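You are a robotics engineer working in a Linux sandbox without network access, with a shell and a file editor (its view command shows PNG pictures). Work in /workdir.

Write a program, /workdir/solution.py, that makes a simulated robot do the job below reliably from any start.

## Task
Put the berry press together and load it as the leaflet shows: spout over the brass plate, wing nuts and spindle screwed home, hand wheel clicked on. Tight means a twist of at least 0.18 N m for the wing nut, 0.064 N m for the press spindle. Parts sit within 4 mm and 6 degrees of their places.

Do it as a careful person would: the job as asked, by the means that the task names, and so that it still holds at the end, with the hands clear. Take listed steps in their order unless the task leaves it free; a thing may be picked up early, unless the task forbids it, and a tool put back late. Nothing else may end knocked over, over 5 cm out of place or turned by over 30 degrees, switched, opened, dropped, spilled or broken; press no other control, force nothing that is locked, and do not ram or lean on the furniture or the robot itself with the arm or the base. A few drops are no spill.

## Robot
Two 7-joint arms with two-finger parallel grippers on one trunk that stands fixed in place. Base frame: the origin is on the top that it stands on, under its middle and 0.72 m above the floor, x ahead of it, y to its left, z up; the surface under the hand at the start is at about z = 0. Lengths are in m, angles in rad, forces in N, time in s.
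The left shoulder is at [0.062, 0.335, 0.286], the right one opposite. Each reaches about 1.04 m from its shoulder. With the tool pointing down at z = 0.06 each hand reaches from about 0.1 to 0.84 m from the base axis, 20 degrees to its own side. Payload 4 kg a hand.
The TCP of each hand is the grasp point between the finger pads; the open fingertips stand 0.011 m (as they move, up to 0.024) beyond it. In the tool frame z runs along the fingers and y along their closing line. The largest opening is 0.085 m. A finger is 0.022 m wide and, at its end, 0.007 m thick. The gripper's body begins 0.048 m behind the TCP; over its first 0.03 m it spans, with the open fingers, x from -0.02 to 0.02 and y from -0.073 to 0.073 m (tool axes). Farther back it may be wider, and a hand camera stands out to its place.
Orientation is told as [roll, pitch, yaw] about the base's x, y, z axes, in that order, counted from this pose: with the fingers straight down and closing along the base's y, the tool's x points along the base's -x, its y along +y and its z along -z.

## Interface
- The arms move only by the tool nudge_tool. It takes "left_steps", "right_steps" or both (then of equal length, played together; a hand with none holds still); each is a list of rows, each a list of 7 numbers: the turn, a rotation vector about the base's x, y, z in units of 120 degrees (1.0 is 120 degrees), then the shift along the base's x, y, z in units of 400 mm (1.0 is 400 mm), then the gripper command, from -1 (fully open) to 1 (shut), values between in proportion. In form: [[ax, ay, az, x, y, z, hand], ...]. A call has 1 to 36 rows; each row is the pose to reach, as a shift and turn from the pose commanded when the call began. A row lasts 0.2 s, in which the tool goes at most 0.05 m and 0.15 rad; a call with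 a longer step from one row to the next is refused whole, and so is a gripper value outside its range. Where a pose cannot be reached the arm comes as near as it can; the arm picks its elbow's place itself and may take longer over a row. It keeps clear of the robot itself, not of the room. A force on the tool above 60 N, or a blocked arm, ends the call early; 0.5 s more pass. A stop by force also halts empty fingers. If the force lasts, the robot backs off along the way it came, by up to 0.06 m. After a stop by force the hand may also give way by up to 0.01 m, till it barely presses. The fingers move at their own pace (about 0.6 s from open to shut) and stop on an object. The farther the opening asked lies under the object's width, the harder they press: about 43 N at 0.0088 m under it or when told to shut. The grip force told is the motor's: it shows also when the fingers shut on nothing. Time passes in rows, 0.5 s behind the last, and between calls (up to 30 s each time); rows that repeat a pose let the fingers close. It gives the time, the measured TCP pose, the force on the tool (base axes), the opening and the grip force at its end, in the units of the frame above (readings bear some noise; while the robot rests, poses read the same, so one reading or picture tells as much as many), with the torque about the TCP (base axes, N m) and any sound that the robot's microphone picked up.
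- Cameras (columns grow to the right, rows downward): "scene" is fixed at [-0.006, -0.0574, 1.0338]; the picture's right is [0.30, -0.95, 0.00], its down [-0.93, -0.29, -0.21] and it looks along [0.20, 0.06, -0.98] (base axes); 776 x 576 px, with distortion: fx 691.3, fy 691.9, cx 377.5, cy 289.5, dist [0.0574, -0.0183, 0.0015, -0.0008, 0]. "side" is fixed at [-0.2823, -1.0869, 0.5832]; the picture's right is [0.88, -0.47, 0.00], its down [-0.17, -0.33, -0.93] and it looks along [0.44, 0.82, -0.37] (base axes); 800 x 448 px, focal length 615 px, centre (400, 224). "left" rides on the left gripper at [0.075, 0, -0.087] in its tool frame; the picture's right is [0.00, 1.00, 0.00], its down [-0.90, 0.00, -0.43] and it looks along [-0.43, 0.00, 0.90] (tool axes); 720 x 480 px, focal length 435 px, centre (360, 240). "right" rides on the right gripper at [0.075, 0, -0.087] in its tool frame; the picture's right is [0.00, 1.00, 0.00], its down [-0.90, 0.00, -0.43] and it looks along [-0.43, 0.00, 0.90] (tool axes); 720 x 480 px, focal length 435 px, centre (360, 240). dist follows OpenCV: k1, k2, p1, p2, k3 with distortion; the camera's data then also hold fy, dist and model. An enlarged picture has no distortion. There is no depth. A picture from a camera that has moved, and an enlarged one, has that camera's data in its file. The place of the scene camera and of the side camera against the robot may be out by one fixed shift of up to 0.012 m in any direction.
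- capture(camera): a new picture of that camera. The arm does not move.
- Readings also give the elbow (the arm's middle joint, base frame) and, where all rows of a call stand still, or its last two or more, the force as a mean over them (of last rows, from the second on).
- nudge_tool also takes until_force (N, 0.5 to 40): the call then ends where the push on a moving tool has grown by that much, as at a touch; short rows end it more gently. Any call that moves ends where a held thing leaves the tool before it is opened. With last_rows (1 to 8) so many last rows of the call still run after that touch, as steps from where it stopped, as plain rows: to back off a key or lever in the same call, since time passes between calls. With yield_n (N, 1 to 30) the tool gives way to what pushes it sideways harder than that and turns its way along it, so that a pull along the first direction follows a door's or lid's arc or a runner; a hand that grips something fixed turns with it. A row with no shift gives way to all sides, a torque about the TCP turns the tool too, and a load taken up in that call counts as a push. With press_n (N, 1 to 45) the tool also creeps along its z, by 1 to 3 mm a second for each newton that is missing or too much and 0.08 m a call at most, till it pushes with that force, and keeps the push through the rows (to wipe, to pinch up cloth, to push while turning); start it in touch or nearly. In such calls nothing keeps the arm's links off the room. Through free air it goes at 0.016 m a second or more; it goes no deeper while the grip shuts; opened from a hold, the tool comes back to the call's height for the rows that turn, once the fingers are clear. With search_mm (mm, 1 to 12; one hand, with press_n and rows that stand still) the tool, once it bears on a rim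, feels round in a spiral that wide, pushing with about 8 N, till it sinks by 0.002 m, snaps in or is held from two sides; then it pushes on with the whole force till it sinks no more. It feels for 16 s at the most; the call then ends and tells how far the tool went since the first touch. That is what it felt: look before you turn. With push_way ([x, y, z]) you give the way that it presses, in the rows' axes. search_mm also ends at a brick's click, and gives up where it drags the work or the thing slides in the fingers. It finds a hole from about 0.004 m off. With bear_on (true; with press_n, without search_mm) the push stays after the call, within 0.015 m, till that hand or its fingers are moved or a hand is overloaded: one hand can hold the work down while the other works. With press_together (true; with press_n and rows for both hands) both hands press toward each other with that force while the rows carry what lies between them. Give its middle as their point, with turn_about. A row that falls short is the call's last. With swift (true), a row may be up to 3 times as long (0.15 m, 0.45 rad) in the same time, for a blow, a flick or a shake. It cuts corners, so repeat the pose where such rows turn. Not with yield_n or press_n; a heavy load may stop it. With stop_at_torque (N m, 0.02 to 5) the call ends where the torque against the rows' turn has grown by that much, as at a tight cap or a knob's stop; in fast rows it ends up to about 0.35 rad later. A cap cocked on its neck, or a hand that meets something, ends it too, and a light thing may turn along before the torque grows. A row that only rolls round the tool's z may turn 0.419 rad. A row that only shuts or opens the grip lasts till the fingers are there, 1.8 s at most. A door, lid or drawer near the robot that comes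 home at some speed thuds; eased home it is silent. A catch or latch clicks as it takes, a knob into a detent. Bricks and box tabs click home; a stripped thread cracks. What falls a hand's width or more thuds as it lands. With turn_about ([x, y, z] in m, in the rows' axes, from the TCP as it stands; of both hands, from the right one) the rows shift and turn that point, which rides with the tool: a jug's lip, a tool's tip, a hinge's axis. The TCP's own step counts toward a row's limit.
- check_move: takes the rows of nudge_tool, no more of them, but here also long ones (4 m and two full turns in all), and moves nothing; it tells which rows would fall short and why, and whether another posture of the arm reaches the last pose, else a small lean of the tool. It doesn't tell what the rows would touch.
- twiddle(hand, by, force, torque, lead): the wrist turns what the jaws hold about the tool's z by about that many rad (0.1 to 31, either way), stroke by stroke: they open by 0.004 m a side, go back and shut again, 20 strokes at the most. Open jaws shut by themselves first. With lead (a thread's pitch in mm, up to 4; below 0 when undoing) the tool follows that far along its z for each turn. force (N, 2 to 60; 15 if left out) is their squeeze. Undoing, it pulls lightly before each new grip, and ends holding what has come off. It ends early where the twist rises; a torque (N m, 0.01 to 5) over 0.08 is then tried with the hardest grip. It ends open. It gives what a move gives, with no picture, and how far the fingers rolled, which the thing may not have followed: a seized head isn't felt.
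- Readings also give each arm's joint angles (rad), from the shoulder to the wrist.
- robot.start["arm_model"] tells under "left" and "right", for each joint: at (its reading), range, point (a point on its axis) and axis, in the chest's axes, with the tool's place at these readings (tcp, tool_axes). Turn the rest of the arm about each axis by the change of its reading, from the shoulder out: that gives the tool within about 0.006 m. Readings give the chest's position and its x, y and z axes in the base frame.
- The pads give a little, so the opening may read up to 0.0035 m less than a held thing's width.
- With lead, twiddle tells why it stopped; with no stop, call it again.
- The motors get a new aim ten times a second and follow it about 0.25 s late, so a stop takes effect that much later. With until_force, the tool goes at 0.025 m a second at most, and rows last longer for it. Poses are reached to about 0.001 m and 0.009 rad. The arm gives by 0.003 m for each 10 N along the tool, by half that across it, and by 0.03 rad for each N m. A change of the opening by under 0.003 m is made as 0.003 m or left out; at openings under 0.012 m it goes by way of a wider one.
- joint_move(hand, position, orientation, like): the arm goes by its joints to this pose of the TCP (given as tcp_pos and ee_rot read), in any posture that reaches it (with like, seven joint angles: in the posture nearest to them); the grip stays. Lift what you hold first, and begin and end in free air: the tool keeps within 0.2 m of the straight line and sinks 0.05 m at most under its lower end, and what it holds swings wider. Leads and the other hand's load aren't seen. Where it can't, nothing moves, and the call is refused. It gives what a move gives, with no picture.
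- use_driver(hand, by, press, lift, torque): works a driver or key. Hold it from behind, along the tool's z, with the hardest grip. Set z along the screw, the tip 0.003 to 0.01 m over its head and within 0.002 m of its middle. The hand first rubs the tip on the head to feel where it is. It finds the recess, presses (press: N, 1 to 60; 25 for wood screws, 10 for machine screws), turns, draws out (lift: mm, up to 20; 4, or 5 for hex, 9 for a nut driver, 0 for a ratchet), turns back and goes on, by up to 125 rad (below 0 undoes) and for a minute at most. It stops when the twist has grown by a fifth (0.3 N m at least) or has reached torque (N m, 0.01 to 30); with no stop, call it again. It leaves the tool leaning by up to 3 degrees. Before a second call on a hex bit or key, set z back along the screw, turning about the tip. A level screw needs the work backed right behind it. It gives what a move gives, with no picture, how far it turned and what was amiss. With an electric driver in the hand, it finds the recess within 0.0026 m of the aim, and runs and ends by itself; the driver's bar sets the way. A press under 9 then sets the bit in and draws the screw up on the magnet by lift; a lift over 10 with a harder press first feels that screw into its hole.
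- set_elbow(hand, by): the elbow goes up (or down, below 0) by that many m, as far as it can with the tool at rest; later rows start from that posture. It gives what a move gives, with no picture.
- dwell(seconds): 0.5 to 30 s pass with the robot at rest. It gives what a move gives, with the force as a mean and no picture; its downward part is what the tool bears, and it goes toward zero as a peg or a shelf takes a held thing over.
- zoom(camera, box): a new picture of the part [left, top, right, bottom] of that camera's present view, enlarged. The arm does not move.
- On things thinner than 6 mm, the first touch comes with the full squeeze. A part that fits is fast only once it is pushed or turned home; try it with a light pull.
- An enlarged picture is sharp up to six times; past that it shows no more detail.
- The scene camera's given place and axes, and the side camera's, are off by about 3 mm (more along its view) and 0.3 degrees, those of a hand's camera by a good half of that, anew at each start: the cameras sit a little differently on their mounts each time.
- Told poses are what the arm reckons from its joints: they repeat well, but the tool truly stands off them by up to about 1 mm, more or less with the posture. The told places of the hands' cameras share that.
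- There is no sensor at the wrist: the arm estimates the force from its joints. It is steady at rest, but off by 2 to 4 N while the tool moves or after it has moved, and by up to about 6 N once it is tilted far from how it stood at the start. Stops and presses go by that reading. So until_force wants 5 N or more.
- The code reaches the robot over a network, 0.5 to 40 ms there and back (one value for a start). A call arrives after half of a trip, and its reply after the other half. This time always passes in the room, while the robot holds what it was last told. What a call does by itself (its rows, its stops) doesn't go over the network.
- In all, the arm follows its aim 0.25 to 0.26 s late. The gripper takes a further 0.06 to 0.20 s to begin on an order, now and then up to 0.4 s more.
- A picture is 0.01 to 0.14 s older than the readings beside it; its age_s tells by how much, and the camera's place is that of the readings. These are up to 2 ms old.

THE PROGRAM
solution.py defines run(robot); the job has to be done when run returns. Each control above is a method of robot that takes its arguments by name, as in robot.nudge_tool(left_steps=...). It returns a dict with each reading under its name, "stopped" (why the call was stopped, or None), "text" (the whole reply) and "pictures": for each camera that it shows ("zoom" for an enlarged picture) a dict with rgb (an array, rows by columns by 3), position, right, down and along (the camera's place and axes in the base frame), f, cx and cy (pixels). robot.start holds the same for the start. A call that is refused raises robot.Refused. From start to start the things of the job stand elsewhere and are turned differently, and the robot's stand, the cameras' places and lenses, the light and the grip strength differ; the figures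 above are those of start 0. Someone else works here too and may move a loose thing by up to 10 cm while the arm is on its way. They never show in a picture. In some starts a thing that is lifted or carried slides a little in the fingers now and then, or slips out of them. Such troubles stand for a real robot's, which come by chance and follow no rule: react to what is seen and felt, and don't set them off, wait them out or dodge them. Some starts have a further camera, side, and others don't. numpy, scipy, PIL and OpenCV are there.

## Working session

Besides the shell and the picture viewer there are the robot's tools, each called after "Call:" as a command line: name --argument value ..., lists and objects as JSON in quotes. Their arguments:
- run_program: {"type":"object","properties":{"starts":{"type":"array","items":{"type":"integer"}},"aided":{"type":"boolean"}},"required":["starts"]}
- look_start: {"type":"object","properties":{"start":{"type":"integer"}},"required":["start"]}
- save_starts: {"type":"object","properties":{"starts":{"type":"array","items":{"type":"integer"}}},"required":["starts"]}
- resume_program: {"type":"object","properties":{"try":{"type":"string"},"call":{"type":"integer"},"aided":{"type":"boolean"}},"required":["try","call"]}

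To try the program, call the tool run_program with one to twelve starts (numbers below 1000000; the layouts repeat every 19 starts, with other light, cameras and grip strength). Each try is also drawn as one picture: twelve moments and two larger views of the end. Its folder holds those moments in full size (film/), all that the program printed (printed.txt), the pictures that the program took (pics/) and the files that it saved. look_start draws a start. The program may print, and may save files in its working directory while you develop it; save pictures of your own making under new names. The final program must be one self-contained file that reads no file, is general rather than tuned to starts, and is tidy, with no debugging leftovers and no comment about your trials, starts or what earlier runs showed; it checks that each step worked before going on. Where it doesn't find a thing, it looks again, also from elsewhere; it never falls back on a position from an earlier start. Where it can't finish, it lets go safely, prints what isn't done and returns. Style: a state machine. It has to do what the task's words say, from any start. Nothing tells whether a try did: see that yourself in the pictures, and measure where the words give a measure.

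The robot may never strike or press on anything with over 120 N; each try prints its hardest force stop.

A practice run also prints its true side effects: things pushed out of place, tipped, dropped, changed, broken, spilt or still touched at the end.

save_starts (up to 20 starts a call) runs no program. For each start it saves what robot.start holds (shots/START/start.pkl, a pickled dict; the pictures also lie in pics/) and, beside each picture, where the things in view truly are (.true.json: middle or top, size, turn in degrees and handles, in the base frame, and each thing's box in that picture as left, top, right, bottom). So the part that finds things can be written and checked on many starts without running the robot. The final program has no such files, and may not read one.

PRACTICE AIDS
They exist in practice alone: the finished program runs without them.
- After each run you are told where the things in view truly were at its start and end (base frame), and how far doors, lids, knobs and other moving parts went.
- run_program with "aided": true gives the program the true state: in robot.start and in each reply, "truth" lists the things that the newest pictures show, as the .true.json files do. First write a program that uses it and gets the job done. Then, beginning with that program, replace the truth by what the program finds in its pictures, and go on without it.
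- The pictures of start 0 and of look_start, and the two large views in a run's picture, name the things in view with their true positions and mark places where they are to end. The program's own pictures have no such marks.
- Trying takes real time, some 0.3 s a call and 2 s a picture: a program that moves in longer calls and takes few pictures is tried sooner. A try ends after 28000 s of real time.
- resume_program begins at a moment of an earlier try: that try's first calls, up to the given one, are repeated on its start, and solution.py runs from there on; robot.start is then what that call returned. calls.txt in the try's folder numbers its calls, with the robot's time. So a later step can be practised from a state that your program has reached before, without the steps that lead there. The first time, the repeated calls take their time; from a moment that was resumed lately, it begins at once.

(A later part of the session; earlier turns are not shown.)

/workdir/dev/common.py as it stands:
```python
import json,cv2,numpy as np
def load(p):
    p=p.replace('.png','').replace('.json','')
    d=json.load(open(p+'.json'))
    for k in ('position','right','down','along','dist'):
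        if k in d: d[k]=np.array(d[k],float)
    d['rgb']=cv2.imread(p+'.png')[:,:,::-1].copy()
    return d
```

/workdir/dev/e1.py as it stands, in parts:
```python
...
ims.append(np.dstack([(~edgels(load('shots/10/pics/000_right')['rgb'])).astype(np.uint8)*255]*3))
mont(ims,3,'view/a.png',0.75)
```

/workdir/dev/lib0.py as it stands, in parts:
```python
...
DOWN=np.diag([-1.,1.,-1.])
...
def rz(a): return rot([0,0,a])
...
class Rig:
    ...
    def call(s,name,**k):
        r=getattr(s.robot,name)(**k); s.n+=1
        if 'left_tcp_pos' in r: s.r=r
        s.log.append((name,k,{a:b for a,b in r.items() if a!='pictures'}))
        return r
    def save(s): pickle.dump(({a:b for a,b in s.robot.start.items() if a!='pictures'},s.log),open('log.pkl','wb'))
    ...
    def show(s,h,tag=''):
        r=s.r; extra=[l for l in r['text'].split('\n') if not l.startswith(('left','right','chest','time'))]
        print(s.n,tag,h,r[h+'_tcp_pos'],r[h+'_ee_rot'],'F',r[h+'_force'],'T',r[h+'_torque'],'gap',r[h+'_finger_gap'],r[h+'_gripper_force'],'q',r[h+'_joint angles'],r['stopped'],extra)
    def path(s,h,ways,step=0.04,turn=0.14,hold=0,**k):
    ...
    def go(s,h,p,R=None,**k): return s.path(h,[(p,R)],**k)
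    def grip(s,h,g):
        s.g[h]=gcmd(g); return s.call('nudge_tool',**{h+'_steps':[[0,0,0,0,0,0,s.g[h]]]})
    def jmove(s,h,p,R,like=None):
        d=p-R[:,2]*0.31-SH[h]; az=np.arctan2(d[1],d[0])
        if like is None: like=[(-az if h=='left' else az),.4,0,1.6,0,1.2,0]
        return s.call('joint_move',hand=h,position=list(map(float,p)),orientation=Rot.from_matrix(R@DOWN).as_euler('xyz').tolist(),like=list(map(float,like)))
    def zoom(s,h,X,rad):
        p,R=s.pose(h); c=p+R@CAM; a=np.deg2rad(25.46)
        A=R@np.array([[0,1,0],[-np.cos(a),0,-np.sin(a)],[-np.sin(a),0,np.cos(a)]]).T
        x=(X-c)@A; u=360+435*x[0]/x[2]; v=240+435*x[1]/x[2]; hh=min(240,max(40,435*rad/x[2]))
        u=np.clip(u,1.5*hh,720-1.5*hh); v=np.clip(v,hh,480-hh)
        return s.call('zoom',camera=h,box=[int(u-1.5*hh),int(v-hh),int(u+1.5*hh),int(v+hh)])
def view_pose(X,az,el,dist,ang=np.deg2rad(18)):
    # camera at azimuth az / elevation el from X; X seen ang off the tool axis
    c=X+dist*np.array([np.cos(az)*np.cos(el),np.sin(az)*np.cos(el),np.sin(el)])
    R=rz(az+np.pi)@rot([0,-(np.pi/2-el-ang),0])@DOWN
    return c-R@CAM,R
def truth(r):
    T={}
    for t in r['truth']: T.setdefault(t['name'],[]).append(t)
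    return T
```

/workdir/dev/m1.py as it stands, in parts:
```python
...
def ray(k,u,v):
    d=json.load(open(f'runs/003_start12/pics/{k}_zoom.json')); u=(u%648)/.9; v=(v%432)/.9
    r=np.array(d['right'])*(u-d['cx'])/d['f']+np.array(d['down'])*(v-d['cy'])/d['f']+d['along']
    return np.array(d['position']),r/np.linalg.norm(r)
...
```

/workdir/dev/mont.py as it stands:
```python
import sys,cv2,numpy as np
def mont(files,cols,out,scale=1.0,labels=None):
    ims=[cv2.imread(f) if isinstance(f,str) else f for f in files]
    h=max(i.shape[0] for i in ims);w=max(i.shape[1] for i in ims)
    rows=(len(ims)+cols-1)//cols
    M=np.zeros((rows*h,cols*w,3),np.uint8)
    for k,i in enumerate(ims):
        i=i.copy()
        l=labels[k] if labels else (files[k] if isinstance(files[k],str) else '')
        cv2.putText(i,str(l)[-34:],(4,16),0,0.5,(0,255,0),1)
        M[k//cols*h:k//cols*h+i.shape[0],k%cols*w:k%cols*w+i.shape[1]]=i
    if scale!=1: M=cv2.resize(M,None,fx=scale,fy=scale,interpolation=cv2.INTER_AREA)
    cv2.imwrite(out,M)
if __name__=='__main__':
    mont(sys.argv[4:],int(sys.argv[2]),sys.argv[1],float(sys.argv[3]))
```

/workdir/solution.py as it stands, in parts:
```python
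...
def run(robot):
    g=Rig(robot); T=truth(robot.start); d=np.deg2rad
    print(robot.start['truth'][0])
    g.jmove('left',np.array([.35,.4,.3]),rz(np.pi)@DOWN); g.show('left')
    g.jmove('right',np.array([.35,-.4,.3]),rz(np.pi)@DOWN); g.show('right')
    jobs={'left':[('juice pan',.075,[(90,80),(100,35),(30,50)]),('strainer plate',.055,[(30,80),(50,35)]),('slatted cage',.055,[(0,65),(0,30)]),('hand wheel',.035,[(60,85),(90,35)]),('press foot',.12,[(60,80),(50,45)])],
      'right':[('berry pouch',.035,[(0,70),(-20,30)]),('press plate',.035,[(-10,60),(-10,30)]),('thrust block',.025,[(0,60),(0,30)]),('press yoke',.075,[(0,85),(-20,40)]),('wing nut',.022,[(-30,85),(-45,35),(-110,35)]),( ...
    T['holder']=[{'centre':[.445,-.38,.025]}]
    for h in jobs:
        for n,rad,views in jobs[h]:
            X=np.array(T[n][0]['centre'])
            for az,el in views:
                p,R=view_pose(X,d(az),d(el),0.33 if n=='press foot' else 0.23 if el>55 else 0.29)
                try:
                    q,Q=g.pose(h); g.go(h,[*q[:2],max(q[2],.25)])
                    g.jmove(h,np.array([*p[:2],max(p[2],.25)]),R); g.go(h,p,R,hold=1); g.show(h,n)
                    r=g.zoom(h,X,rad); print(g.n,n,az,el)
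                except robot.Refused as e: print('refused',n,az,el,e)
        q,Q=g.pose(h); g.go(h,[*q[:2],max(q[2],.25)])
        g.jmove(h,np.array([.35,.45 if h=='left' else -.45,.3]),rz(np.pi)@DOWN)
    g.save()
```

```bash
cd /workdir; mkdir -p src; cat > src/00_head.py <<'E'
"""Put the berry press together and load it, in the order of the leaflet."""

import itertools

import cv2
import numpy as np
from scipy.spatial import ConvexHull
from scipy.spatial.transform import Rotation

cv2.setNumThreads(1)

MM = 0.001
DEG = np.pi / 180
X, Y, Z = np.eye(3)
HANDS = ("left", "right")
OTHER = {"left": "right", "right": "left"}


# ----------------------------------------------------------------------------
# Poses (4 x 4 matrices, in metres)
# ----------------------------------------------------------------------------

def unit(v):
    v = np.asarray(v, float)
    return v / np.maximum(np.linalg.norm(v, axis=-1, keepdims=True), 1e-12)


def rot(vector):
    return Rotation.from_rotvec(vector).as_matrix()


def rotvec(matrix):
    return Rotation.from_matrix(matrix[..., :3, :3]).as_rotvec()


def pose(position=(0, 0, 0), axes=np.eye(3)):
    position, axes = np.asarray(position, float), np.asarray(axes, float)
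    out = np.zeros(np.broadcast_shapes(position.shape[:-1], axes.shape[:-2]) + (4, 4))
    out[..., :3, :3], out[..., :3, 3], out[..., 3, 3] = axes, position, 1
    return out


def turn(vector):
    return pose(axes=rot(vector))


def inv(frame):
    return np.linalg.inv(frame)


def apply(frame, points):
    """Points given in `frame`, told in the frame's parent; frames may be stacked."""
    points = np.asarray(points)
    if points.ndim == 1:
        return frame[..., :3, :3] @ points + frame[..., :3, 3]
    return points @ np.swapaxes(frame[..., :3, :3], -1, -2) + frame[..., None, :3, 3]


def angle(a, b):
    return np.arccos(np.clip(np.sum(unit(a) * unit(b), -1), -1, 1))


def swing(a, b):
    """The rotation vector of the shortest turn from direction a to direction b."""
    return unit(np.cross(a, b)) * angle(a, b)[..., None]


def wrap(a):
    return (a + np.pi) % (2 * np.pi) - np.pi


def heading(v):
    return np.arctan2(v[..., 1], v[..., 0])


def compass(a):
    return np.stack([np.cos(a), np.sin(a), np.zeros_like(a)], -1)


E
cat > src/10_shape.py <<'E'
# ----------------------------------------------------------------------------
# Models of the things: their sharp edges and their solid bodies
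# ----------------------------------------------------------------------------

class Shape:
    """Edges to look for, and solids that hide edges or stand in the way. Built in mm."""

    def __init__(self, spacing):
        self.spacing = spacing
        self.points = np.zeros((0, 3))
        self.tangents = np.zeros((0, 3))
        self.flanks = np.zeros(0)
        self.tubes = []
        self.hulls = []
        self.corners = np.zeros((0, 3))

    def _edge(self, points, tangents, flank=0.0):
        self.points = np.vstack([self.points, points * MM])
        self.tangents = np.vstack([self.tangents, np.broadcast_to(unit(tangents), points.shape)])
        self.flanks = np.r_[self.flanks, np.full(len(points), flank * MM)]
        return self

    def _solid(self, corners):
        self.corners = np.vstack([self.corners, corners * MM])
        self.centre = (self.corners.min(0) + self.corners.max(0)) / 2
        self.radius = np.linalg.norm(self.corners - self.centre, axis=1).max()
        return self

    def ring(self, r, z, x=0, y=0):
        a = np.linspace(0, 2 * np.pi, max(12, int(2 * np.pi * r / self.spacing)), endpoint=False)
        return self._edge(r * compass(a) + [x, y, z], compass(a + np.pi / 2))

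    def line(self, a, b, flank=0.0):
        a, b = np.asarray(a, float), np.asarray(b, float)
        count = max(1, round(np.linalg.norm(b - a) / self.spacing))
        return self._edge(a + np.outer((np.arange(count) + 0.5) / count, b - a), b - a, flank)

    def loop(self, corners):
        for a, b in zip(corners, np.roll(corners, 1, 0)):
            self.line(a, b)
        return self

    def frame(self, xs, ys, z):
        return self.loop([(xs[0], ys[0], z), (xs[1], ys[0], z), (xs[1], ys[1], z), (xs[0], ys[1], z)])

    def wall(self, r, z0, z1, x=0, y=0):
        """The two outlines of a cylinder, which shift with the place of the eye."""
        return self.line((x, y, z0), (x, y, z1), r).line((x, y, z0), (x, y, z1), -r)

    def tube(self, r, z0, z1, bore=0, x=0, y=0):
        self.tubes.append([v * MM for v in (r, z0, z1, bore, x, y)])
        rim = r * compass(np.arange(24) * 15 * DEG)
        return self._solid(np.vstack([rim + [x, y, z0], rim + [x, y, z1]]))

    def hull(self, corners):
        corners = np.asarray(corners, float)
        self.hulls.append(np.unique(ConvexHull(corners * MM).equations.round(7), axis=0).astype(np.float32))
        return self._solid(corners)

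    def box(self, xs, ys, zs):
        return self.hull(list(itertools.product(xs, ys, zs)))

    def edges(self, eyes, pick):
        """The picked edge points as seen from each eye: eyes by points by 3."""
        way = eyes[:, None] - self.points[pick]
        side = unit(np.stack([-way[..., 1], way[..., 0], np.zeros(way.shape[:2])], -1))
        return self.points[pick] + side * self.flanks[pick, None]

    def hides(self, points, eyes, graze=0.0008):
        """Whether the line of sight from each point to its eye runs through a solid."""
        way = unit(eyes[:, None] - points).astype(np.float32) + np.float32(1e-7)
        points = points.astype(np.float32)
        hidden = np.zeros(points.shape[:2], bool)
        flat = way[..., 0] ** 2 + way[..., 1] ** 2
        skin = 0.3 * graze
        for r, z0, z1, bore, x, y in self.tubes:
            a, b = (z0 + skin - points[..., 2]) / way[..., 2], (z1 - skin - points[..., 2]) / way[..., 2]
            px, py = points[..., 0] - x, points[..., 1] - y
            mid = -(px * way[..., 0] + py * way[..., 1]) / flat
            miss = px ** 2 + py ** 2 - mid ** 2 * flat
            half = np.sqrt(np.maximum((r - skin) ** 2 - miss, 0) / flat)
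            enter = np.maximum(np.maximum(np.minimum(a, b), mid - half), 0)
            leave = np.minimum(np.maximum(a, b), mid + half)
            depth = leave - enter
            if bore:
                half = np.sqrt(np.maximum((bore + skin) ** 2 - miss, 0) / flat)
                depth -= np.maximum(np.minimum(leave, mid + half) - np.maximum(enter, mid - half), 0)
            hidden |= depth > graze
        for planes in self.hulls:
            slope = planes[:, :3] @ way.reshape(-1, 3).T + np.float32(1e-9)
            reach = -(planes[:, :3] @ points.reshape(-1, 3).T + planes[:, 3:] + skin) / slope
            enter = np.where(slope < 0, reach, 0).max(0)
            leave = np.where(slope > 0, reach, 1).min(0)
            hidden |= (leave - enter > graze).reshape(hidden.shape)
        return hidden

    def distance(self, points):
        """About how far each point is outside the solids; below zero inside."""
        best = np.full(len(points), np.inf)
        for r, z0, z1, bore, x, y in self.tubes:
            radial = np.hypot(points[:, 0] - x, points[:, 1] - y)
            a = np.maximum(radial - r, bore - radial) if bore else radial - r
            b = np.maximum(z0 - points[:, 2], points[:, 2] - z1)
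            best = np.minimum(best, np.where((a > 0) & (b > 0), np.hypot(a, b), np.maximum(a, b)))
        for planes in self.hulls:
            best = np.minimum(best, (planes[:, :3] @ points.T + planes[:, 3:]).max(0))
        return best


E
cat > src/20_view.py <<'E'
# ----------------------------------------------------------------------------
# Pictures, and fitting the models to them
# ----------------------------------------------------------------------------

class Picture:
    """One picture with its sharp edges, sorted by their direction for quick look-up."""

    BINS = 12

    def __init__(self, data):
        self.f, self.cx, self.cy = data["f"], data["cx"] - 0.5, data["cy"] - 0.5
        self.rgb = np.ascontiguousarray(data["rgb"], np.uint8)
        if "dist" in data:
            lens = np.array([[self.f, 0, self.cx], [0, data["fy"], self.cy], [0, 0, 1]])
            plain = np.array([[self.f, 0, self.cx], [0, self.f, self.cy], [0, 0, 1]])
            self.rgb = cv2.undistort(self.rgb, lens, np.asarray(data["dist"], float), None, plain)
        self.height, self.width = self.rgb.shape[:2]
        axes = np.column_stack([data["right"], data["down"], data["along"]])
        self.told = pose(data["position"], rot(rotvec(axes)))
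        self._find_edges()
        self._nearest = None

    def _find_edges(self):
        image = np.sqrt(self.rgb.astype(np.float32) + 30) * 22

        def gradient(sigma):
            soft = cv2.GaussianBlur(image, (0, 0), sigma)
            return cv2.Sobel(soft, -1, 1, 0, scale=1 / 8), cv2.Sobel(soft, -1, 0, 1, scale=1 / 8)

        def total(channels):
            return channels[..., 0] + channels[..., 1] + channels[..., 2]

        (gx, gy), (wide_x, wide_y) = gradient(0.9), gradient(3.0)
        xx, xy, yy = total(gx * gx), total(gx * gy), total(gy * gy)
        strength = np.sqrt((xx + yy) / 2 + np.hypot((xx - yy) / 2, xy))
        sine, cosine, energy = (cv2.GaussianBlur(v, (0, 0), 1.3) for v in (2 * xy, xx - yy, xx + yy))
        across = 0.5 * np.arctan2(sine, cosine)
        nx, ny = np.cos(across), np.sin(across)
        sharp = np.sqrt(total(((gx - wide_x) * nx[..., None] + (gy - wide_y) * ny[..., None]) ** 2))
        v, u = np.indices(strength.shape, dtype=np.float32)
        ahead = cv2.remap(strength, u + nx, v + ny, cv2.INTER_LINEAR)
        behind = cv2.remap(strength, u - nx, v - ny, cv2.INTER_LINEAR)
        grain = max(0.3, np.percentile(sharp[::3, ::3], 40))
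        keep = (strength >= ahead) & (strength > behind) & (sharp > 2 * grain) & (sharp > 0.3 * strength)
        keep &= (strength > 2.2 * grain) & (np.hypot(sine, cosine) > 0.55 * energy)
        keep &= strength > 0.2 * cv2.dilate(strength, np.ones((9, 9), np.uint8))
        keep[:3] = keep[-3:] = keep[:, :3] = keep[:, -3:] = False
        count, chain = cv2.connectedComponents(keep.astype(np.uint8))
        keep &= (np.bincount(chain[keep], sharp[keep] / grain - 2, count) > 14)[chain]
        shift = 0.5 * (ahead - behind)[keep] / (2 * strength - ahead - behind)[keep]
        self.normals = np.column_stack([nx[keep], ny[keep]])
        self.edges = np.column_stack([u[keep], v[keep]]) + shift[:, None] * self.normals
        self.normals = np.vstack([[1, 0], self.normals]).astype(np.float32)[:65535]
        self.edges = np.vstack([[-9999, -9999], self.edges]).astype(np.float32)[:65535]

    def nearest(self, u, v, across):
        """For each place, the index of the nearest edge point whose normal is about `across`."""
        if self._nearest is None:
            self._nearest = np.zeros((self.BINS, self.height, self.width), np.uint16)
            cols, rows = np.round(self.edges).astype(int).T
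            for k in range(self.BINS):
                alike = np.abs(self.normals[1:] @ compass(k * np.pi / self.BINS)[:2]) > np.cos(17 * DEG)
                index = np.flatnonzero(alike) + 1
                if len(index):
                    empty = np.ones((self.height, self.width), np.uint8)
                    empty[rows[index], cols[index]] = 0
                    _, label = cv2.distanceTransformWithLabels(empty, cv2.DIST_L2, 5, labelType=cv2.DIST_LABEL_PIXEL)
                    table = np.zeros(label.max() + 1, np.uint16)
                    table[label[rows[index], cols[index]]] = index
                    self._nearest[k] = table[label]
        return self._nearest[np.round(across * self.BINS / np.pi).astype(int) % self.BINS,
                             np.clip(v + 0.5, 0, self.height - 1).astype(int),
                             np.clip(u + 0.5, 0, self.width - 1).astype(int)]


class View:
    """A picture, its camera's pose in some frame, and what blocks its sight there."""

    def __init__(self, picture, camera, blockers=()):
        self.picture, self.camera, self.blockers = picture, camera, list(blockers)
        self.eye = camera[:3, 3]

    def within(self, frame):
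        """The same view, told in the axes of `frame`."""
        back = inv(frame)
        return View(self.picture, back @ self.camera, [(shape, back @ at) for shape, at in self.blockers])

    def project(self, points):
        p, local = self.picture, (points - self.eye) @ self.camera[:3, :3]
        depth = np.maximum(local[..., 2], 0.005)
        return p.cx + p.f * local[..., 0] / depth, p.cy + p.f * local[..., 1] / depth, depth

    def shows(self, u, v, border=3):
        return (u > border) & (v > border) & (u < self.picture.width - border) & (v < self.picture.height - border)

    def rays(self, u, v):
        p = self.picture
        return np.stack([(u - p.cx) / p.f, (v - p.cy) / p.f, np.ones_like(u)], -1) @ self.camera[:3, :3].T

    def sight(self, shape, poses, pick):
        """The picked edge points of the shape at each pose, in its own axes, and which are in sight."""
        eyes = apply(inv(poses), self.eye)
        points = shape.edges(eyes, pick)
        clear = ~shape.hides(points, eyes)
        for blocker, at in self.blockers:
            clear &= ~blocker.hides(apply(inv(at) @ poses, points), apply(inv(at), self.eye)[None])
        return points, clear

    def match(self, points, tangents):
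        """Pair model points with picture edges: the edges' planes of sight, the distances, a pixel's size."""
        p = self.picture
        u, v, depth = self.project(points)
        t = tangents @ self.camera[:3, :3]
        du, dv = t[..., 0] - t[..., 2] * (u - p.cx) / p.f, t[..., 1] - t[..., 2] * (v - p.cy) / p.f
        index = p.nearest(u, v, np.arctan2(du, -dv))
        (eu, ev), (nu, nv) = p.edges.T[:, index], p.normals.T[:, index]
        planes = np.stack([nu, nv, -(nu * (eu - p.cx) + nv * (ev - p.cy)) / p.f], -1) @ self.camera[:3, :3].T
        across, along = (u - eu) * nu + (v - ev) * nv, (v - ev) * nu - (u - eu) * nv
        pixel = depth / p.f
        return planes, np.hypot(across, np.maximum(np.abs(along) - 1, 0)) * pixel, pixel, self.shows(u, v)


def fit(shape, poses, views, widths, samples=10 ** 6, free=(1, 1, 1, 1, 1, 1)):
    """Pull each pose onto the edges in the views, with ever narrower `widths` (mm) of attraction.

    `free` tells which turns and shifts about x, y and z are allowed. Gives the poses and, for
    each, the share of its visible edges that the pictures bear out.
    """
    pick = np.unique(np.linspace(0, len(shape.points) - 1, min(samples, len(shape.points))).astype(int))
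    poses, free = poses.copy(), np.asarray(free, float)
    for step, width in enumerate([*widths, widths[-1]]):
        if step % 4 == 0 or step == len(widths):
            sights = [view.sight(shape, poses, pick) for view in views]
        centre = apply(poses, shape.centre)
        tangents = shape.tangents[pick] @ np.swapaxes(poses[:, :3, :3], 1, 2)
        normal, pull = np.zeros((len(poses), 6, 6)), np.zeros((len(poses), 6, 1))
        found, expected = np.zeros((2, len(poses)))
        for view, (local, clear) in zip(views, sights):
            points = apply(poses, local)
            planes, apart, pixel, shown = view.match(points, tangents)
            weight = (clear & shown) / (1 + (apart / np.maximum(width * MM, 1.5 * pixel)) ** 2) ** 2
            rows = np.concatenate([np.cross(points - centre[:, None], planes) / shape.radius, planes], -1) * free
            weighted = np.swapaxes(rows * weight[..., None], 1, 2)
            normal += weighted @ rows
            pull -= weighted @ np.sum(planes * (points - view.eye), -1, keepdims=True)
            found += weight.sum(1)
            expected += (clear & shown).sum(1)
        if step == len(widths):
            return poses, found / np.maximum(expected, 0.15 * len(pick))
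        change = np.linalg.solve(normal + np.eye(6) * (0.002 * width * found + 1e-3)[:, None, None], pull)[..., 0]
        poses[:, :3, :3] = rot(change[:, :3] / shape.radius) @ poses[:, :3, :3]
        poses[:, :3, 3] = centre + change[:, 3:] - poses[:, :3, :3] @ shape.centre


E
cat > dev/core.py <<'E'
import sys,glob,json,pickle,time
sys.path.insert(0,'/workdir/dev')
from common import load
from mont import mont
for _f in sorted(glob.glob('/workdir/src/*.py')): exec(compile(open(_f).read(),_f,'exec'))
np.set_printoptions(precision=3,suppress=True,linewidth=200)
def draw(view,items,edges=False,crop=None):
    im=view.picture.rgb[:,:,::-1].copy(); k=1;o=np.zeros(2)
    if crop:
        sh,T=items[0]; u,v,d=view.project(apply(T,sh.centre)); r=sh.radius*1.35*view.picture.f/d; k=crop/2/r; o=np.array([u-r,v-r])
        im=cv2.warpAffine(im,np.array([[k,0,-k*o[0]],[0,k,-k*o[1]]]),(crop,crop),flags=cv2.INTER_CUBIC)
    if edges:
        for e in (view.picture.edges[1:]-o)*k: cv2.circle(im,(int(e[0]+.5),int(e[1]+.5)),0,(255,200,0),-1)
    for sh,T in items:
        P,c=view.sight(sh,T[None],np.arange(len(sh.points))); u,v,_=view.project(apply(T,P[0][c[0]]))
        for a,b in zip((u-o[0])*k,(v-o[1])*k):
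            if abs(a)<3000 and abs(b)<3000: cv2.circle(im,(int(a*16),int(b*16)),16,(0,255,0),-1,cv2.LINE_AA,4)
    return im
E
cat > dev/geo.py <<'E'
from core import *
R='runs/003_start12/pics/'
def foot(p):
    s=Shape(3).box((-86,86),(-67,67),(0,p['h'])).tube(p['ro'],14,p['rh'],p['ri'],0,p['y'])
    s.ring(p['ro'],p['rh'],0,p['y']).ring(p['ri'],p['rh2'],0,p['y']).frame((-p['bx'],p['bx']),(p['b0'],p['b1']),p['bh']).frame((-p['ex'],p['ex']),(-p['ey'],p['ey']),13.5)
    for x in(-p['x'],p['x']): s.tube(8,14,p['sh'],0,x,p['y']).tube(4,p['sh'],138,0,x,p['y']).ring(p['pr'],p['sh'],x,p['y']).wall(p['pr2'],20,p['sh'],x,p['y']).ring(p['tr'],p['top'],x,p['y']).wall(p['sr'],113,137,x,p['y'])
    return s
def lathe(tubes,walls=()):
    def f(p):
        s=Shape(1.5)
        for t in tubes: s.tube(*t)
        for k in p:
            if k[0]=='r': s.ring(p[k],p['z'+k[1:]])
        for i,w in enumerate(walls): s.wall(p[f'w{i}'],*w)
        return s
    return f
def pan(p):
    s=lathe([(50,0,24,47.5),(50,0,3)])(p).box((-9,9),(-76,-50),(6,9))
    for x in(-1,1):
        s.box((x*7,x*9),(-76,-50),(6,17)).line((x*p['a'],-51,p['h0']),(x*p['a'],-p['e'],p['h1'])).line((x*p['b'],-51,p['h0']),(x*p['b'],-p['e'],p['h1'])).line((x*9.5,-p['e'],p['h1']),(x*6.5,-p['e'],p['h1']))
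    return s.line((-7,-p['e2'],p['h2']),(7,-p['e2'],p['h2']))
def yoke(p):
    s=lathe([(12.5,12,17.5,6.5)])(p).box((-84,84),(-14,14),(0,p['h'])).frame((-p['l'],p['l']),(-p['b'],p['b']),p['h']).frame((-p['l'],p['l']),(-p['b'],p['b']),0)
    return s.ring(p['hr'],p['h'],p['x']).ring(p['hr'],p['h'],-p['x'])
def nut(p):
    s=lathe([(8,0,9.6,4.6)],[(0,9.5)])(p)
    for sg in(-1,1):
        W=[(p[f'x{i}'],p[f'h{i}']) for i in range(6)]
        s.hull([(sg*x,y,z) for x,z in W for y in(-p['t'],p['t'])])
        for y in(-p['t'],p['t']):
            for a,b in zip(W,W[1:]): s.line((sg*a[0],y,a[1]),(sg*b[0],y,b[1]))
        for x,z in W[2:5]: s.line((sg*x,-1.7,z),(sg*x,1.7,z))
    return s
J={'foot':(foot,dict(h=13.3,ro=55.5,ri=52,rh=19,rh2=19,y=8,bx=32,b0=-61,b1=-50,bh=14.5,ex=85.5,ey=66.5,x=68.5,sh=111,pr=8,pr2=8,tr=3,top=139,sr=4),['054','059','138'],(.28,-.023,0),79),
'pan':(pan,dict(r0=51,z0=24,r1=49,z1=24,r2=47,z2=22,r3=47,z3=3,r4=50,z4=0,a=9.5,b=6.5,h0=20,h1=17,e=76,e2=75,h2=8),['009','014','019'],(.431+.0068,.179-.0105,.01),-147),
'strainer':(lathe([(46,0,4),(28.5,4,13)]),dict(r0=46,z0=4,r1=27.5,z1=14,r2=29,z2=12.5,r3=46,z3=0,r4=29,z4=4),['024','029'],(.258,.162,.01),0),
'cage':(lathe([(36,0,60,30.5)],[(0,60)]),dict(r0=36,z0=60,r1=30.5,z1=60,r2=36.5,z2=52,r3=36.5,z3=45,r4=36.5,z4=15,r5=36.5,z5=8,r6=36,z6=0,w0=36),['034','039'],(.213,.312,.007),0),
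'wheel':(lathe([(28.5,0,11,22),(11,0,15)],[(1,10)]),dict(r0=29,z0=10.5,r1=27.5,z1=12,r2=22.5,z2=12,r3=29,z3=1.5,r4=11,z4=15,w0=29),['044','049'],(.5,.325,.01),0),
'pouch':(lathe([(26.5,5,31),(22,0,36)],[(6,30)]),dict(r0=26.5,z0=31,r1=26.5,z1=5,r2=23,z2=36,w0=26.7),['067','072'],(.176,-.224,0),0),
'plate':(lathe([(29,0,8),(7,8,22.5)],[(0,8),(8,22)]),dict(r0=5.5,z0=24,r1=29,z1=8,r2=29,z2=0,r3=7,z3=22.5,w0=29,w1=7),['076','081'],(.167,-.414,0),0),
'block':(lathe([(17,0,21)],[(0,21)]),dict(r0=9,z0=22.3,r1=16,z1=22,r2=17,z2=21,r3=17,z3=15,r4=17,z4=0,w0=17),['086','091'],(.187,-.306,0),0),
'yoke':(yoke,dict(r0=12.5,z0=17.3,r1=6.3,z1=17.3,r2=7.3,z2=18,r3=11.6,z3=18,h=12,l=84,b=14,hr=5,x=68.5),['095','100'],(.342,-.295,.01),-90),
'nut':(nut,dict(r0=8,z0=9.5,r1=4.2,z1=9.3,r2=5,z2=10,r3=8,z3=0.3,w0=8,t=2,x0=7.8,h0=1.5,x1=11.5,h1=2.2,x2=18,h2=9.7,x3=18,h3=18,x4=13.3,h4=19.3,x5=6.4,h5=10.5),['105','110','114'],(.391,-.209,.01),-45),
'spindle':(lathe([(5.5,0,42),(13.7,42,56),(4.5,56,69)],[(2,38),(43,55),(57,68)]),dict(r0=13.8,z0=43,r1=13.8,z1=55,r2=4.3,z2=0,r3=4,z3=69,w0=5.5,w1=14,w2=4.5),['119','124'],(.376,-.193,.0175),0),
'holder':(lathe([(14,0,27.6,7)],[(0,27)]),dict(r0=14,z0=27.5,r1=6.8,z1=27.5,r2=7.5,z2=28,r3=14,z3=0,w0=14),['128','133'],(.43,-.375,.01),0)}
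pics={k:Picture(load(R+k+'_zoom')) for j in J.values() for k in j[2]}
hand=lambda k:int(int(k)>60)
fix=[np.eye(4),np.eye(4)]
V=lambda k:View(pics[k],pics[k].told@fix[hand(k)])
rng=np.random.default_rng(0);T={}
for n,(f,p,ks,c,yaw) in J.items():
    sh=f(p);t=time.time()
    T0=pose(c,rot(Z*yaw*DEG) if n!='spindle' else rot(swing(Z,[-.72,.68,-.07])))
    H=T0@pose(sh.centre)@pose(rng.normal(0,.003,(100,3)),rot(rng.normal(0,.1,(100,3))))@pose(-sh.centre)
    H,sc=fit(sh,H,[V(k) for k in ks],[6,5,4,3,2,2,1.5,1.5],120); T[n]=H[sc.argmax()]; print(n,np.sort(sc)[::-1][[0,10,50]],time.time()-t)
def tw(d): return pose(d[3:],rot(d[:3]))
for width in [2,2,1.5,1.5,1,1,.7,.7,.5,.5,.4,.4,.4,.4]:
    idx={};N=12
    for n in J: idx[n]=N;N+=6+len(J[n][1])
    A=np.zeros((N,N));b=np.zeros(N)
    for n,(f,p,ks,c,yaw) in J.items():
        sh=f(p);pick=np.arange(len(sh.points)); alts=[f({**p,k:p[k]+1e-4}) for k in p]
        for k in ks:
            v=V(k);L,cl=v.sight(sh,T[n][None],pick);P=apply(T[n],L[0]);pl,ap,px,shown=v.match(P,sh.tangents@T[n][:3,:3].T)
            w=(cl[0]&shown)/(1+(ap/np.maximum(width*MM,1.5*px))**2)**2; res=np.sum(pl*(P-v.eye),1)
            Jm=np.zeros((len(P),N));i=idx[n];Jm[:,i:i+3]=np.cross(P-T[n][:3,3],pl);Jm[:,i+3:i+6]=pl
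            C=v.camera[:3,:3];h=6*hand(k);Jm[:,h:h+3]=-np.cross((P-v.eye)@C,pl@C);Jm[:,h+3:h+6]=-pl@C
            for j,(key,a) in enumerate(zip(p,alts)):
                if key!='z0' and width<1.2 and len(a.points)==len(pick): Jm[:,i+6+j]=np.sum(pl*((a.edges(apply(inv(T[n]),v.eye)[None],pick)[0]-L[0])@T[n][:3,:3].T),1)/1e-7
            A+=Jm.T@(Jm*w[:,None]);b-=Jm.T@(w*res)
    d=np.linalg.solve(A+np.diag(np.diag(A)*1e-4+1e-4)+np.diag([.3*(i>=12 and all(not(idx[n]<=i<idx[n]+3) for n in J)) for i in range(N)]),b)
    for h in(0,1): fix[h]=fix[h]@tw(d[6*h:6*h+6])
    for n in J:
        i=idx[n];T[n]=pose(T[n][:3,3]+d[i+3:i+6],rot(d[i:i+3])@T[n][:3,:3])
        for j,k in enumerate(J[n][1]): J[n][1][k]+=d[i+6+j]/MM
for F in fix: print(F[:3,3]/MM,rotvec(F)/DEG)
ims=[]
for n,(f,p,ks,c,yaw) in J.items():
    print(n,T[n][:3,3]/MM,round(angle(T[n][:3,2],Z)/DEG,1),round(heading(T[n][:3,0])/DEG,1),' '.join(f'{k}={v:.1f}' for k,v in p.items()),fit(f(p),T[n][None],[V(k) for k in ks],[.5])[1])
    ims+=[draw(V(k),[(f(p),T[n])],crop=330) for k in ks[-2:]]
mont(ims,6,'view/a.png')
E
OMP_NUM_THREADS=1 python3 dev/geo.py
```

```text
foot [0.686 0.645 0.512] 0.18271851539611816
pan [0.709 0.697 0.673] 0.16847991943359375
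strainer [0.905 0.893 0.787] 0.11048460006713867
cage [0.844 0.55  0.414] 0.11263012886047363
wheel [0.892 0.885 0.795] 0.10716390609741211
pouch [0.691 0.681 0.639] 0.11263489723205566
plate [0.855 0.851 0.836] 0.10930037498474121
block [0.96  0.959 0.946] 0.11005091667175293
yoke [0.894 0.891 0.704] 0.11303853988647461
nut [0.927 0.926 0.753] 0.17296934127807617
spindle [0.834 0.824 0.737] 0.11870098114013672
holder [0.974 0.97  0.469] 0.11604714393615723
[ 0.294 -2.66   1.197] [-0.279  0.021  0.145]
[-2.163 -2.655 -1.85 ] [-0.475 -0.063  0.053]
foot [280.744 -23.478   0.732] 0.2 78.9 h=13.3 ro=55.5 ri=52.0 rh=18.4 rh2=19.6 y=8.2 bx=32.1 b0=-61.6 b1=-49.4 bh=15.4 ex=84.5 ey=65.7 x=69.0 sh=111.4 pr=7.6 pr2=7.5 tr=3.1 top=138.2 sr=4.2 [0.733]
pan [438.328 169.066  10.168] 0.6 -146.8 r0=50.4 z0=24.0 r1=48.5 z1=25.6 r2=47.1 z2=24.1 r3=47.3 z3=3.0 r4=50.8 z4=2.1 a=8.5 b=6.4 h0=21.5 h1=21.4 e=75.3 e2=75.7 h2=10.5 [0.657]
strainer [258.759 162.893  11.027] 0.5 -7.2 r0=45.6 z0=4.0 r1=26.9 z1=13.9 r2=28.4 z2=12.5 r3=45.5 z3=-0.3 r4=28.3 z4=3.8 [0.865]
cage [221.04  318.657   8.619] 12.8 0.6 r0=35.3 z0=60.0 r1=30.2 z1=60.0 r2=36.2 z2=53.2 r3=36.1 z3=45.2 r4=36.1 z4=15.5 r5=36.1 z5=7.5 r6=35.1 z6=0.6 w0=35.4 [0.75]
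wheel [500.714 325.645  10.611] 0.6 5.7 r0=28.6 z0=10.5 r1=26.6 z1=12.4 r2=22.7 z2=12.4 r3=29.0 z3=2.9 r4=10.9 z4=15.4 w0=28.8 [0.917]
pouch [ 174.802 -222.483   -1.609] 2.9 -6.8 r0=26.5 z0=31.0 r1=25.3 z1=2.8 r2=24.4 z2=35.1 w0=26.7 [0.467]
plate [ 167.026 -412.582    0.603] 0.6 1.4 r0=5.5 z0=24.0 r1=28.6 z1=10.0 r2=28.2 z2=-0.2 r3=7.0 z3=22.5 w0=28.9 w1=6.9 [0.89]
block [ 186.657 -304.33     0.501] 0.9 9.9 r0=8.9 z0=22.3 r1=15.9 z1=22.1 r2=16.9 z2=21.2 r3=16.9 z3=15.6 r4=16.7 z4=-0.1 w0=16.9 [0.901]
yoke [ 342.032 -293.492   10.586] 0.6 -90.2 r0=12.6 z0=17.3 r1=6.6 z1=17.2 r2=7.3 z2=17.8 r3=11.9 z3=17.8 h=11.7 l=83.5 b=13.8 hr=5.0 x=68.9 [0.862]
nut [ 391.246 -208.35     9.644] 1.2 -45.5 r0=8.0 z0=9.5 r1=4.3 z1=8.2 r2=5.0 z2=8.9 r3=7.2 z3=-1.4 w0=7.8 t=1.9 x0=8.2 h0=1.1 x1=12.7 h1=2.3 x2=17.9 h2=9.9 x3=17.6 h3=16.6 x4=13.6 h4=17.9 x5=8.0 h5=10.7 [0.696]
spindle [ 375.591 -190.473   15.617] 92.0 48.4 r0=13.9 z0=43.0 r1=13.7 z1=55.1 r2=4.1 z2=-0.2 r3=3.4 z3=67.4 w0=5.9 w1=14.0 w2=4.8 [0.645]
holder [ 431.911 -369.068    9.909] 0.8 18.1 r0=14.0 z0=27.5 r1=6.9 z1=27.5 r2=7.5 z2=28.1 r3=14.1 z3=-0.2 w0=14.0 [0.881]
```

View /workdir/view/a.png

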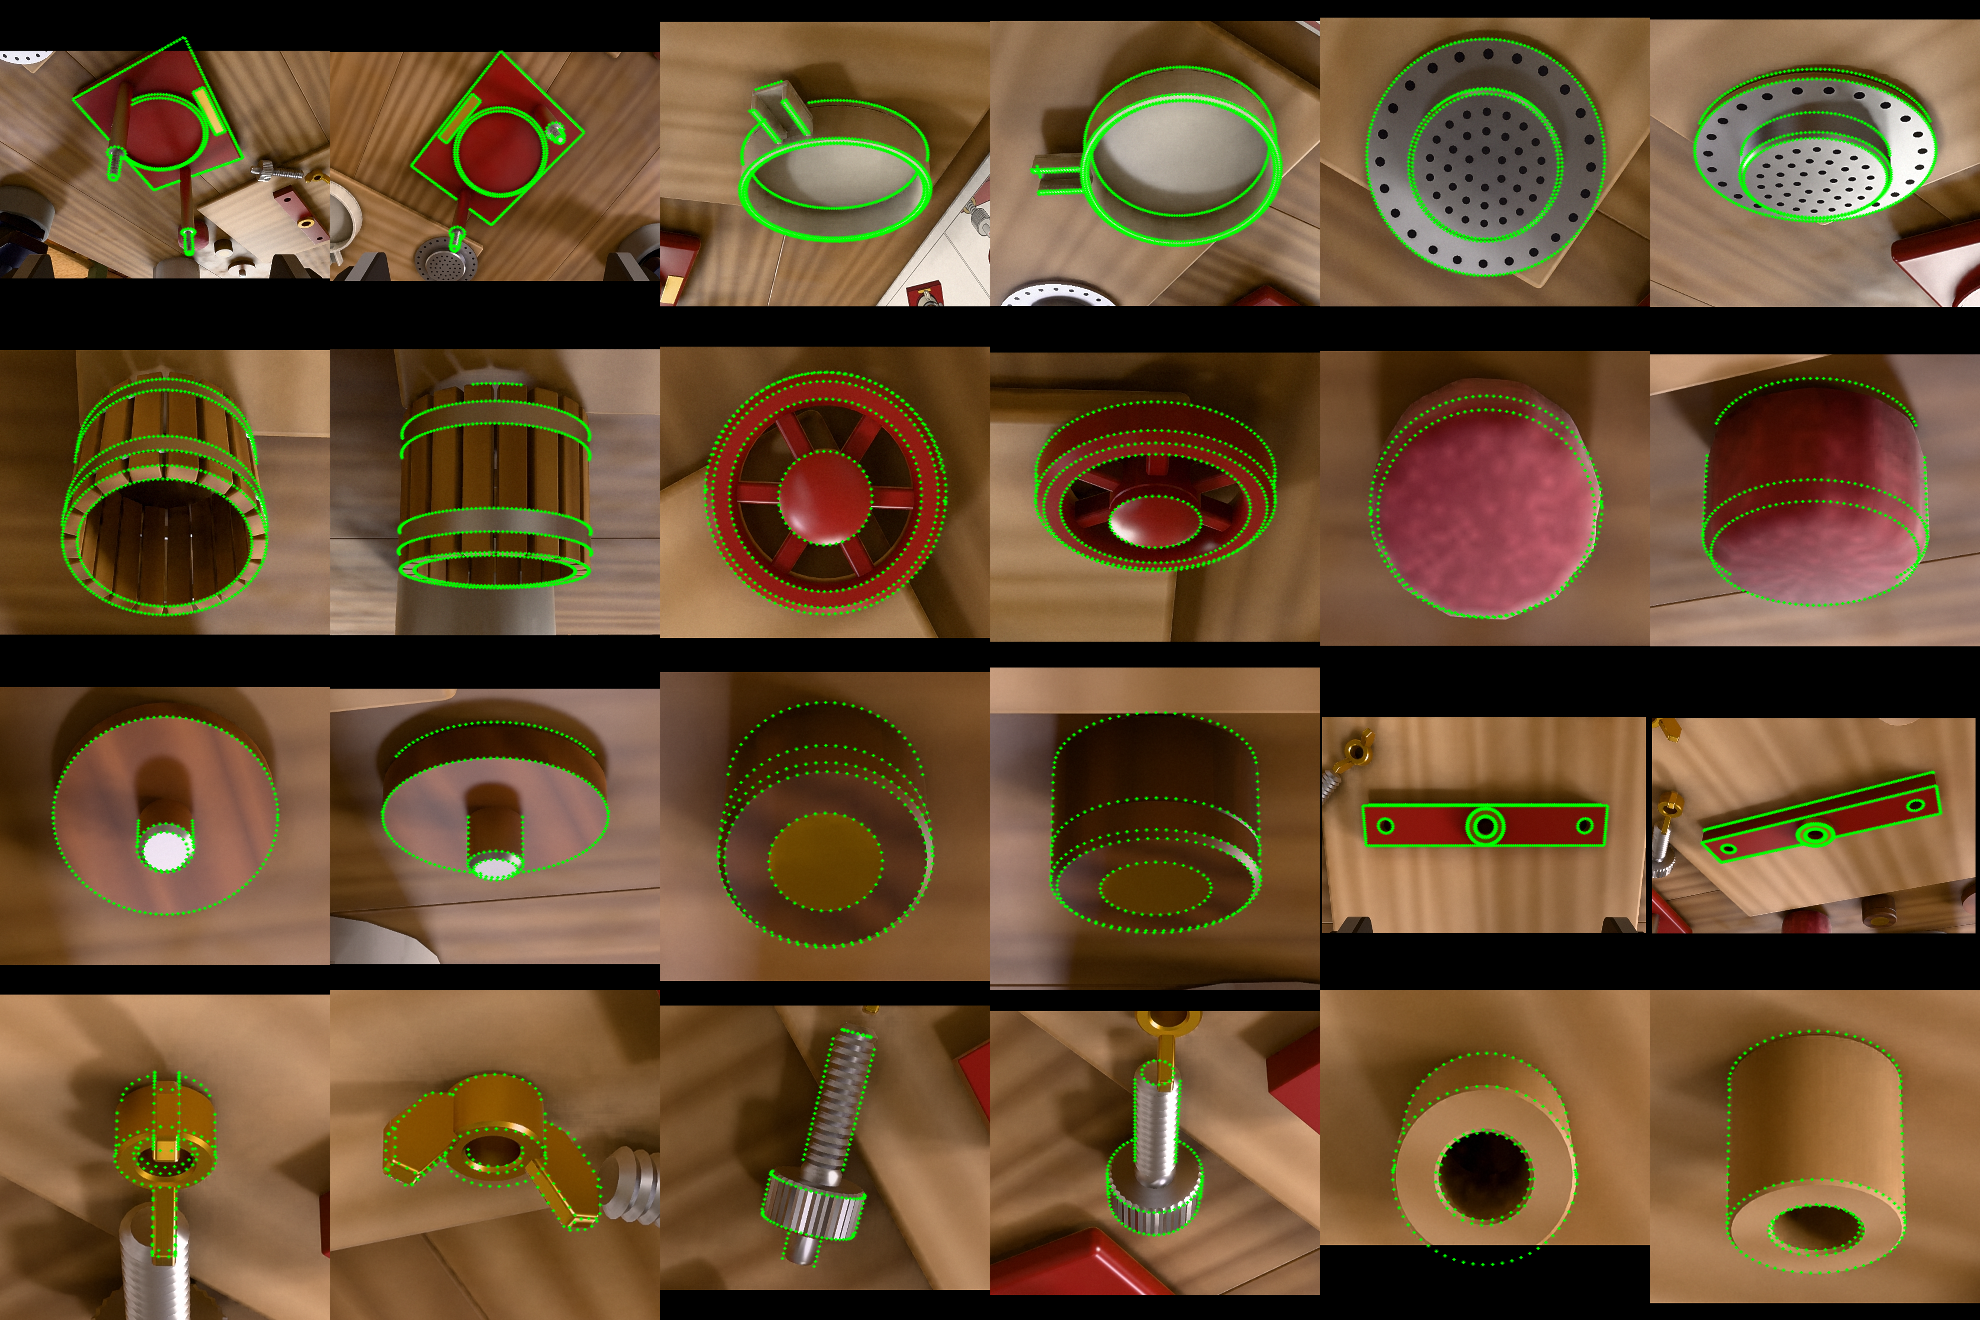

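```bash
cd /workdir; cat dev/lib0.py - > solution.py <<'E'
def run(robot):
    g=Rig(robot); T=truth(robot.start); d=np.deg2rad
    g.jmove('left',np.array([.35,.4,.3]),rz(np.pi)@DOWN); g.show('left')
    g.jmove('right',np.array([.35,-.3,.2]),rz(np.pi)@DOWN); g.show('right')
    p,R=view_pose(np.array([.35,-.3,.3]),d(90),0,.45,d(20))
    g.jmove('left',p,R,[.2,.3,0,1.9,1.5,1.3,0]); g.show('left')
    g.call('capture',camera='left'); g.call('capture',camera='right')
    g.go('right',[.35,-.3,.2],rz(np.pi/2)@DOWN,hold=1)
    for gap in (.085,.05,.02,0):
        g.grip('right',gap); g.show('right',gap); g.zoom('left',np.array([.35,-.3,.25]),.09); g.call('capture',camera='right')
    g.grip('right',.085)
    g.jmove('left',np.array([.35,.45,.3]),rz(np.pi)@DOWN)
    X=np.array(T['press foot'][0]['centre']);X[2]=.04
    for h,a0 in (('right',60),('left',-60)):
        for az in (-120,-40,40,120):
            p,R=view_pose(X,d(a0+az),d(72),.3,d(16))
            g.jmove(h,p,R); g.show(h); g.call('dwell',seconds=.5);g.show(h); g.zoom(h,X,.11)
        print(g.call('check_move',**{h+'_steps':[[0,0,1,0,0,0,-1],[0,0,0,0,0,0,-1],[0,0,-1,0,0,0,-1],[0,0,0,2,0,0,-1]]}))
        g.jmove(h,np.array([.35,.45 if h=='left' else -.45,.3]),rz(np.pi)@DOWN)
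    print(g.call('check_move',**{h+'_steps':[[0,0,.1,0,0,0,-1]]}))
    g.save()
E
```

```text
(no output)
```

Call:
run_program --starts '[8]' --aided true

```text
start 8: the program crashed; ended at 40 s after 21 calls; force stops 0; side effects: none; picture: runs/004_start8/film.png
truly, at the start (base frame, m): press foot middle [0.252, 0.048, 0.07], turned 42.0 degrees; juice pan middle [0.422, 0.278, 0.022], turned -11.0 degrees; strainer plate middle [0.209, 0.266, 0.017], turned -120.0 degrees; slatted cage middle [0.245, 0.462, 0.04], turned -139.0 degrees; berry pouch middle [0.28, -0.181, 0.028], turned -85.0 degrees; press plate middle [0.183, -0.2, 0.012], turned 102.0 degrees; thrust block middle [0.258, -0.353, 0.011], turned -23.0 degrees; press yoke middle [0.316, -0.272, 0.019], turned 156.0 degrees; wing nut middle [0.474, -0.11, 0.02], turned -76.0 degrees; wing nut middle [0.373, -0.119, 0.02], turned 102.0 degrees; press spindle middle [0.498, -0.174, 0.019], turned -27.0 degrees; hand wheel middle [0.361, 0.457, 0.019], turned -95.0 degrees; berry press leaflet middle [0.624, 0.119, 0.133], turned -90.0 degrees; right berry press parts board middle [0.357, -0.195, 0.019], turned -90.0 degrees; left berry press parts board middle [0.339, 0.361, 0.005], turned -93.0 degrees
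truly, at the end (base frame, m): press foot middle [0.252, 0.048, 0.07], turned 42.0 degrees; juice pan middle [0.422, 0.278, 0.022], turned -11.0 degrees; strainer plate middle [0.209, 0.266, 0.017], turned -120.0 degrees; slatted cage middle [0.245, 0.462, 0.04], turned -139.0 degrees; berry pouch middle [0.28, -0.181, 0.028], turned -85.0 degrees; press plate middle [0.183, -0.2, 0.012], turned 102.0 degrees; thrust block middle [0.258, -0.353, 0.011], turned -23.0 degrees; press yoke middle [0.316, -0.272, 0.019], turned 156.0 degrees; wing nut middle [0.474, -0.11, 0.02], turned -76.0 degrees; wing nut middle [0.373, -0.119, 0.02], turned 102.0 degrees; press spindle middle [0.498, -0.174, 0.019], turned -27.0 degrees; hand wheel middle [0.361, 0.457, 0.019], turned -95.0 degrees; right berry press parts board middle [0.357, -0.195, 0.019], turned -90.0 degrees; left berry press parts board middle [0.339, 0.361, 0.005], turned -93.0 degrees
1  left [0.35, 0.3998, 0.2998] [-0.002, -0.002, 3.138] F [0.6, -1.5, 0.6] T [0.15, 0.11, -0.04] gap 0.0851 0.2 q [-0.483, 0.005, -0.244, 1.88, 0.003, 1.257, 0.241] None []
2  right [0.3504, -0.3, 0.1999] [0.002, -0.002, 3.14] F [-0.1, -1.3, -1.8] T [0.11, -0.26, 0.13] gap 0.0851 0.0 q [-0.264, 0.129, -0.401, 2.119, 0.065, 0.908, -0.176] None []
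3  left [0.3502, 0.0425, 0.3406] [0.005, -1.22, -1.573] F [2.3, 0.2, 0.7] T [0.26, 0.01, -0.22] gap 0.0851 0.0 q [2.101, -0.916, 1.468, 2.281, -0.487, 0.37, -1.525] None []
7 0.085 right [0.3498, -0.2998, 0.2] [-0.003, 0.002, 1.569] F [-1.3, 0.9, -1.0] T [-0.15, -0.35, -0.1] gap 0.0851 0.0 q [-0.094, 0.112, -0.215, 2.129, 0.031, 0.901, -1.71] None []
10 0.05 right [0.3498, -0.2998, 0.2] [-0.003, 0.002, 1.569] F [-1.4, 0.9, -1.0] T [-0.16, -0.36, -0.1] gap 0.0501 0.0 q [-0.094, 0.112, -0.215, 2.129, 0.031, 0.901, -1.71] None []
13 0.02 right [0.3498, -0.2997, 0.1999] [-0.003, 0.002, 1.569] F [-1.3, 0.8, -1.0] T [-0.15, -0.36, -0.09] gap 0.0199 0.0 q [-0.094, 0.112, -0.215, 2.129, 0.031, 0.901, -1.71] None []
16 0 right [0.3497, -0.2997, 0.1999] [-0.003, 0.002, 1.569] F [-1.3, 0.8, -0.9] T [-0.14, -0.36, -0.1] gap 0.0 29.2 q [-0.094, 0.112, -0.215, 2.129, 0.031, 0.901, -1.71] None []
Traceback (most recent call last):
  File "solution.py", line 77, in run
    g.jmove(h,p,R); g.show(h); g.call('dwell',seconds=.5);g.show(h); g.zoom(h,X,.11)
    ~~~~~~~^^^^^^^
  File "solution.py", line 45, in jmove
    return s.call('joint_move',hand=h,position=list(map(float,p)),orientation=Rot.from_matrix(R@DOWN).as_euler('xyz').tolist(),like=list(map(float,like)))
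           ~~~~~~^^^^^^^^^^^^^^^^^^^^^^^^^^^^^^^^^^^^^^^^^^^^^^^^^^^^^^^^^^^^^^^^^^^^^^^^^^^^^^^^^^^^^^^^^^^^^^^^^^^^^^^^^^^^^^^^^^^^^^^^^^^^^^^^^^^^^^^^^
  File "solution.py", line 17, in call
    r=getattr(s.robot,name)(**k); s.n+=1
Refused: it found no way there; nothing moved
```

```bash
cd /workdir; ls runs/004_start8/pics/*.png | xargs -n1 basename | tr '\n' ' '; cat > dev/t.py <<'E'
from core import *
F=sorted(glob.glob('runs/004_start8/pics/*.png'))[4:]
DOWN=np.diag([-1.,1,-1])
def ortho(f,T,ax,a0,a1,z0,z1,k):
    p=Picture(load(f));v=View(p,p.told).within(T)
    A,Zz=np.meshgrid(np.arange(a0,a1,1/k),np.arange(z0,z1,1/k))
    u,vv,_=v.project((A[...,None]*ax+Zz[...,None]*Z)*MM)
    im=cv2.remap(p.rgb[:,:,::-1],u.astype('f'),vv.astype('f'),cv2.INTER_CUBIC); im=(255*(im/255)**.6).astype(np.uint8)
    for a in range(a0,a1,20):
        cv2.line(im,(int((a-a0)*k),0),(int((a-a0)*k),9999),(0,160,0),1);cv2.putText(im,str(a),(int((a-a0)*k),12),0,.4,(255,0,0))
    for z in range(z0,z1,20):
        cv2.line(im,(0,int((z-z0)*k)),(9999,int((z-z0)*k)),(0,160,0),1);cv2.putText(im,str(z),(0,int((z-z0)*k)),0,.4,(255,0,0))
    return im
T1=pose([.35,-.3,.2],rot(Z*np.pi)@DOWN);T2=pose([.35,-.3,.2],rot(Z*np.pi/2)@DOWN)
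a=ortho(F[0],T1,X,-100,120,-360,40,2.7)
mont([ortho(F[i],T2,Y,-80,80,-140,40,3) for i in(2,4,6,8)],2,'view/b.png')
mont([F[3],F[5],F[7],F[9]],1,'view/c.png',.5625)
cv2.imwrite('view/a.png',np.hstack([a[:1080],cv2.imread('view/b.png')[:1080],cv2.imread('view/c.png')[:1080]]))
E
python3 dev/t.py
```

```text
000_left.png 000_right.png 000_scene.png 000_side.png 007_left.png 008_right.png 011_zoom.png 012_right.png 015_zoom.png 016_right.png 018_zoom.png 019_right.png 021_zoom.png 022_right.png 
```

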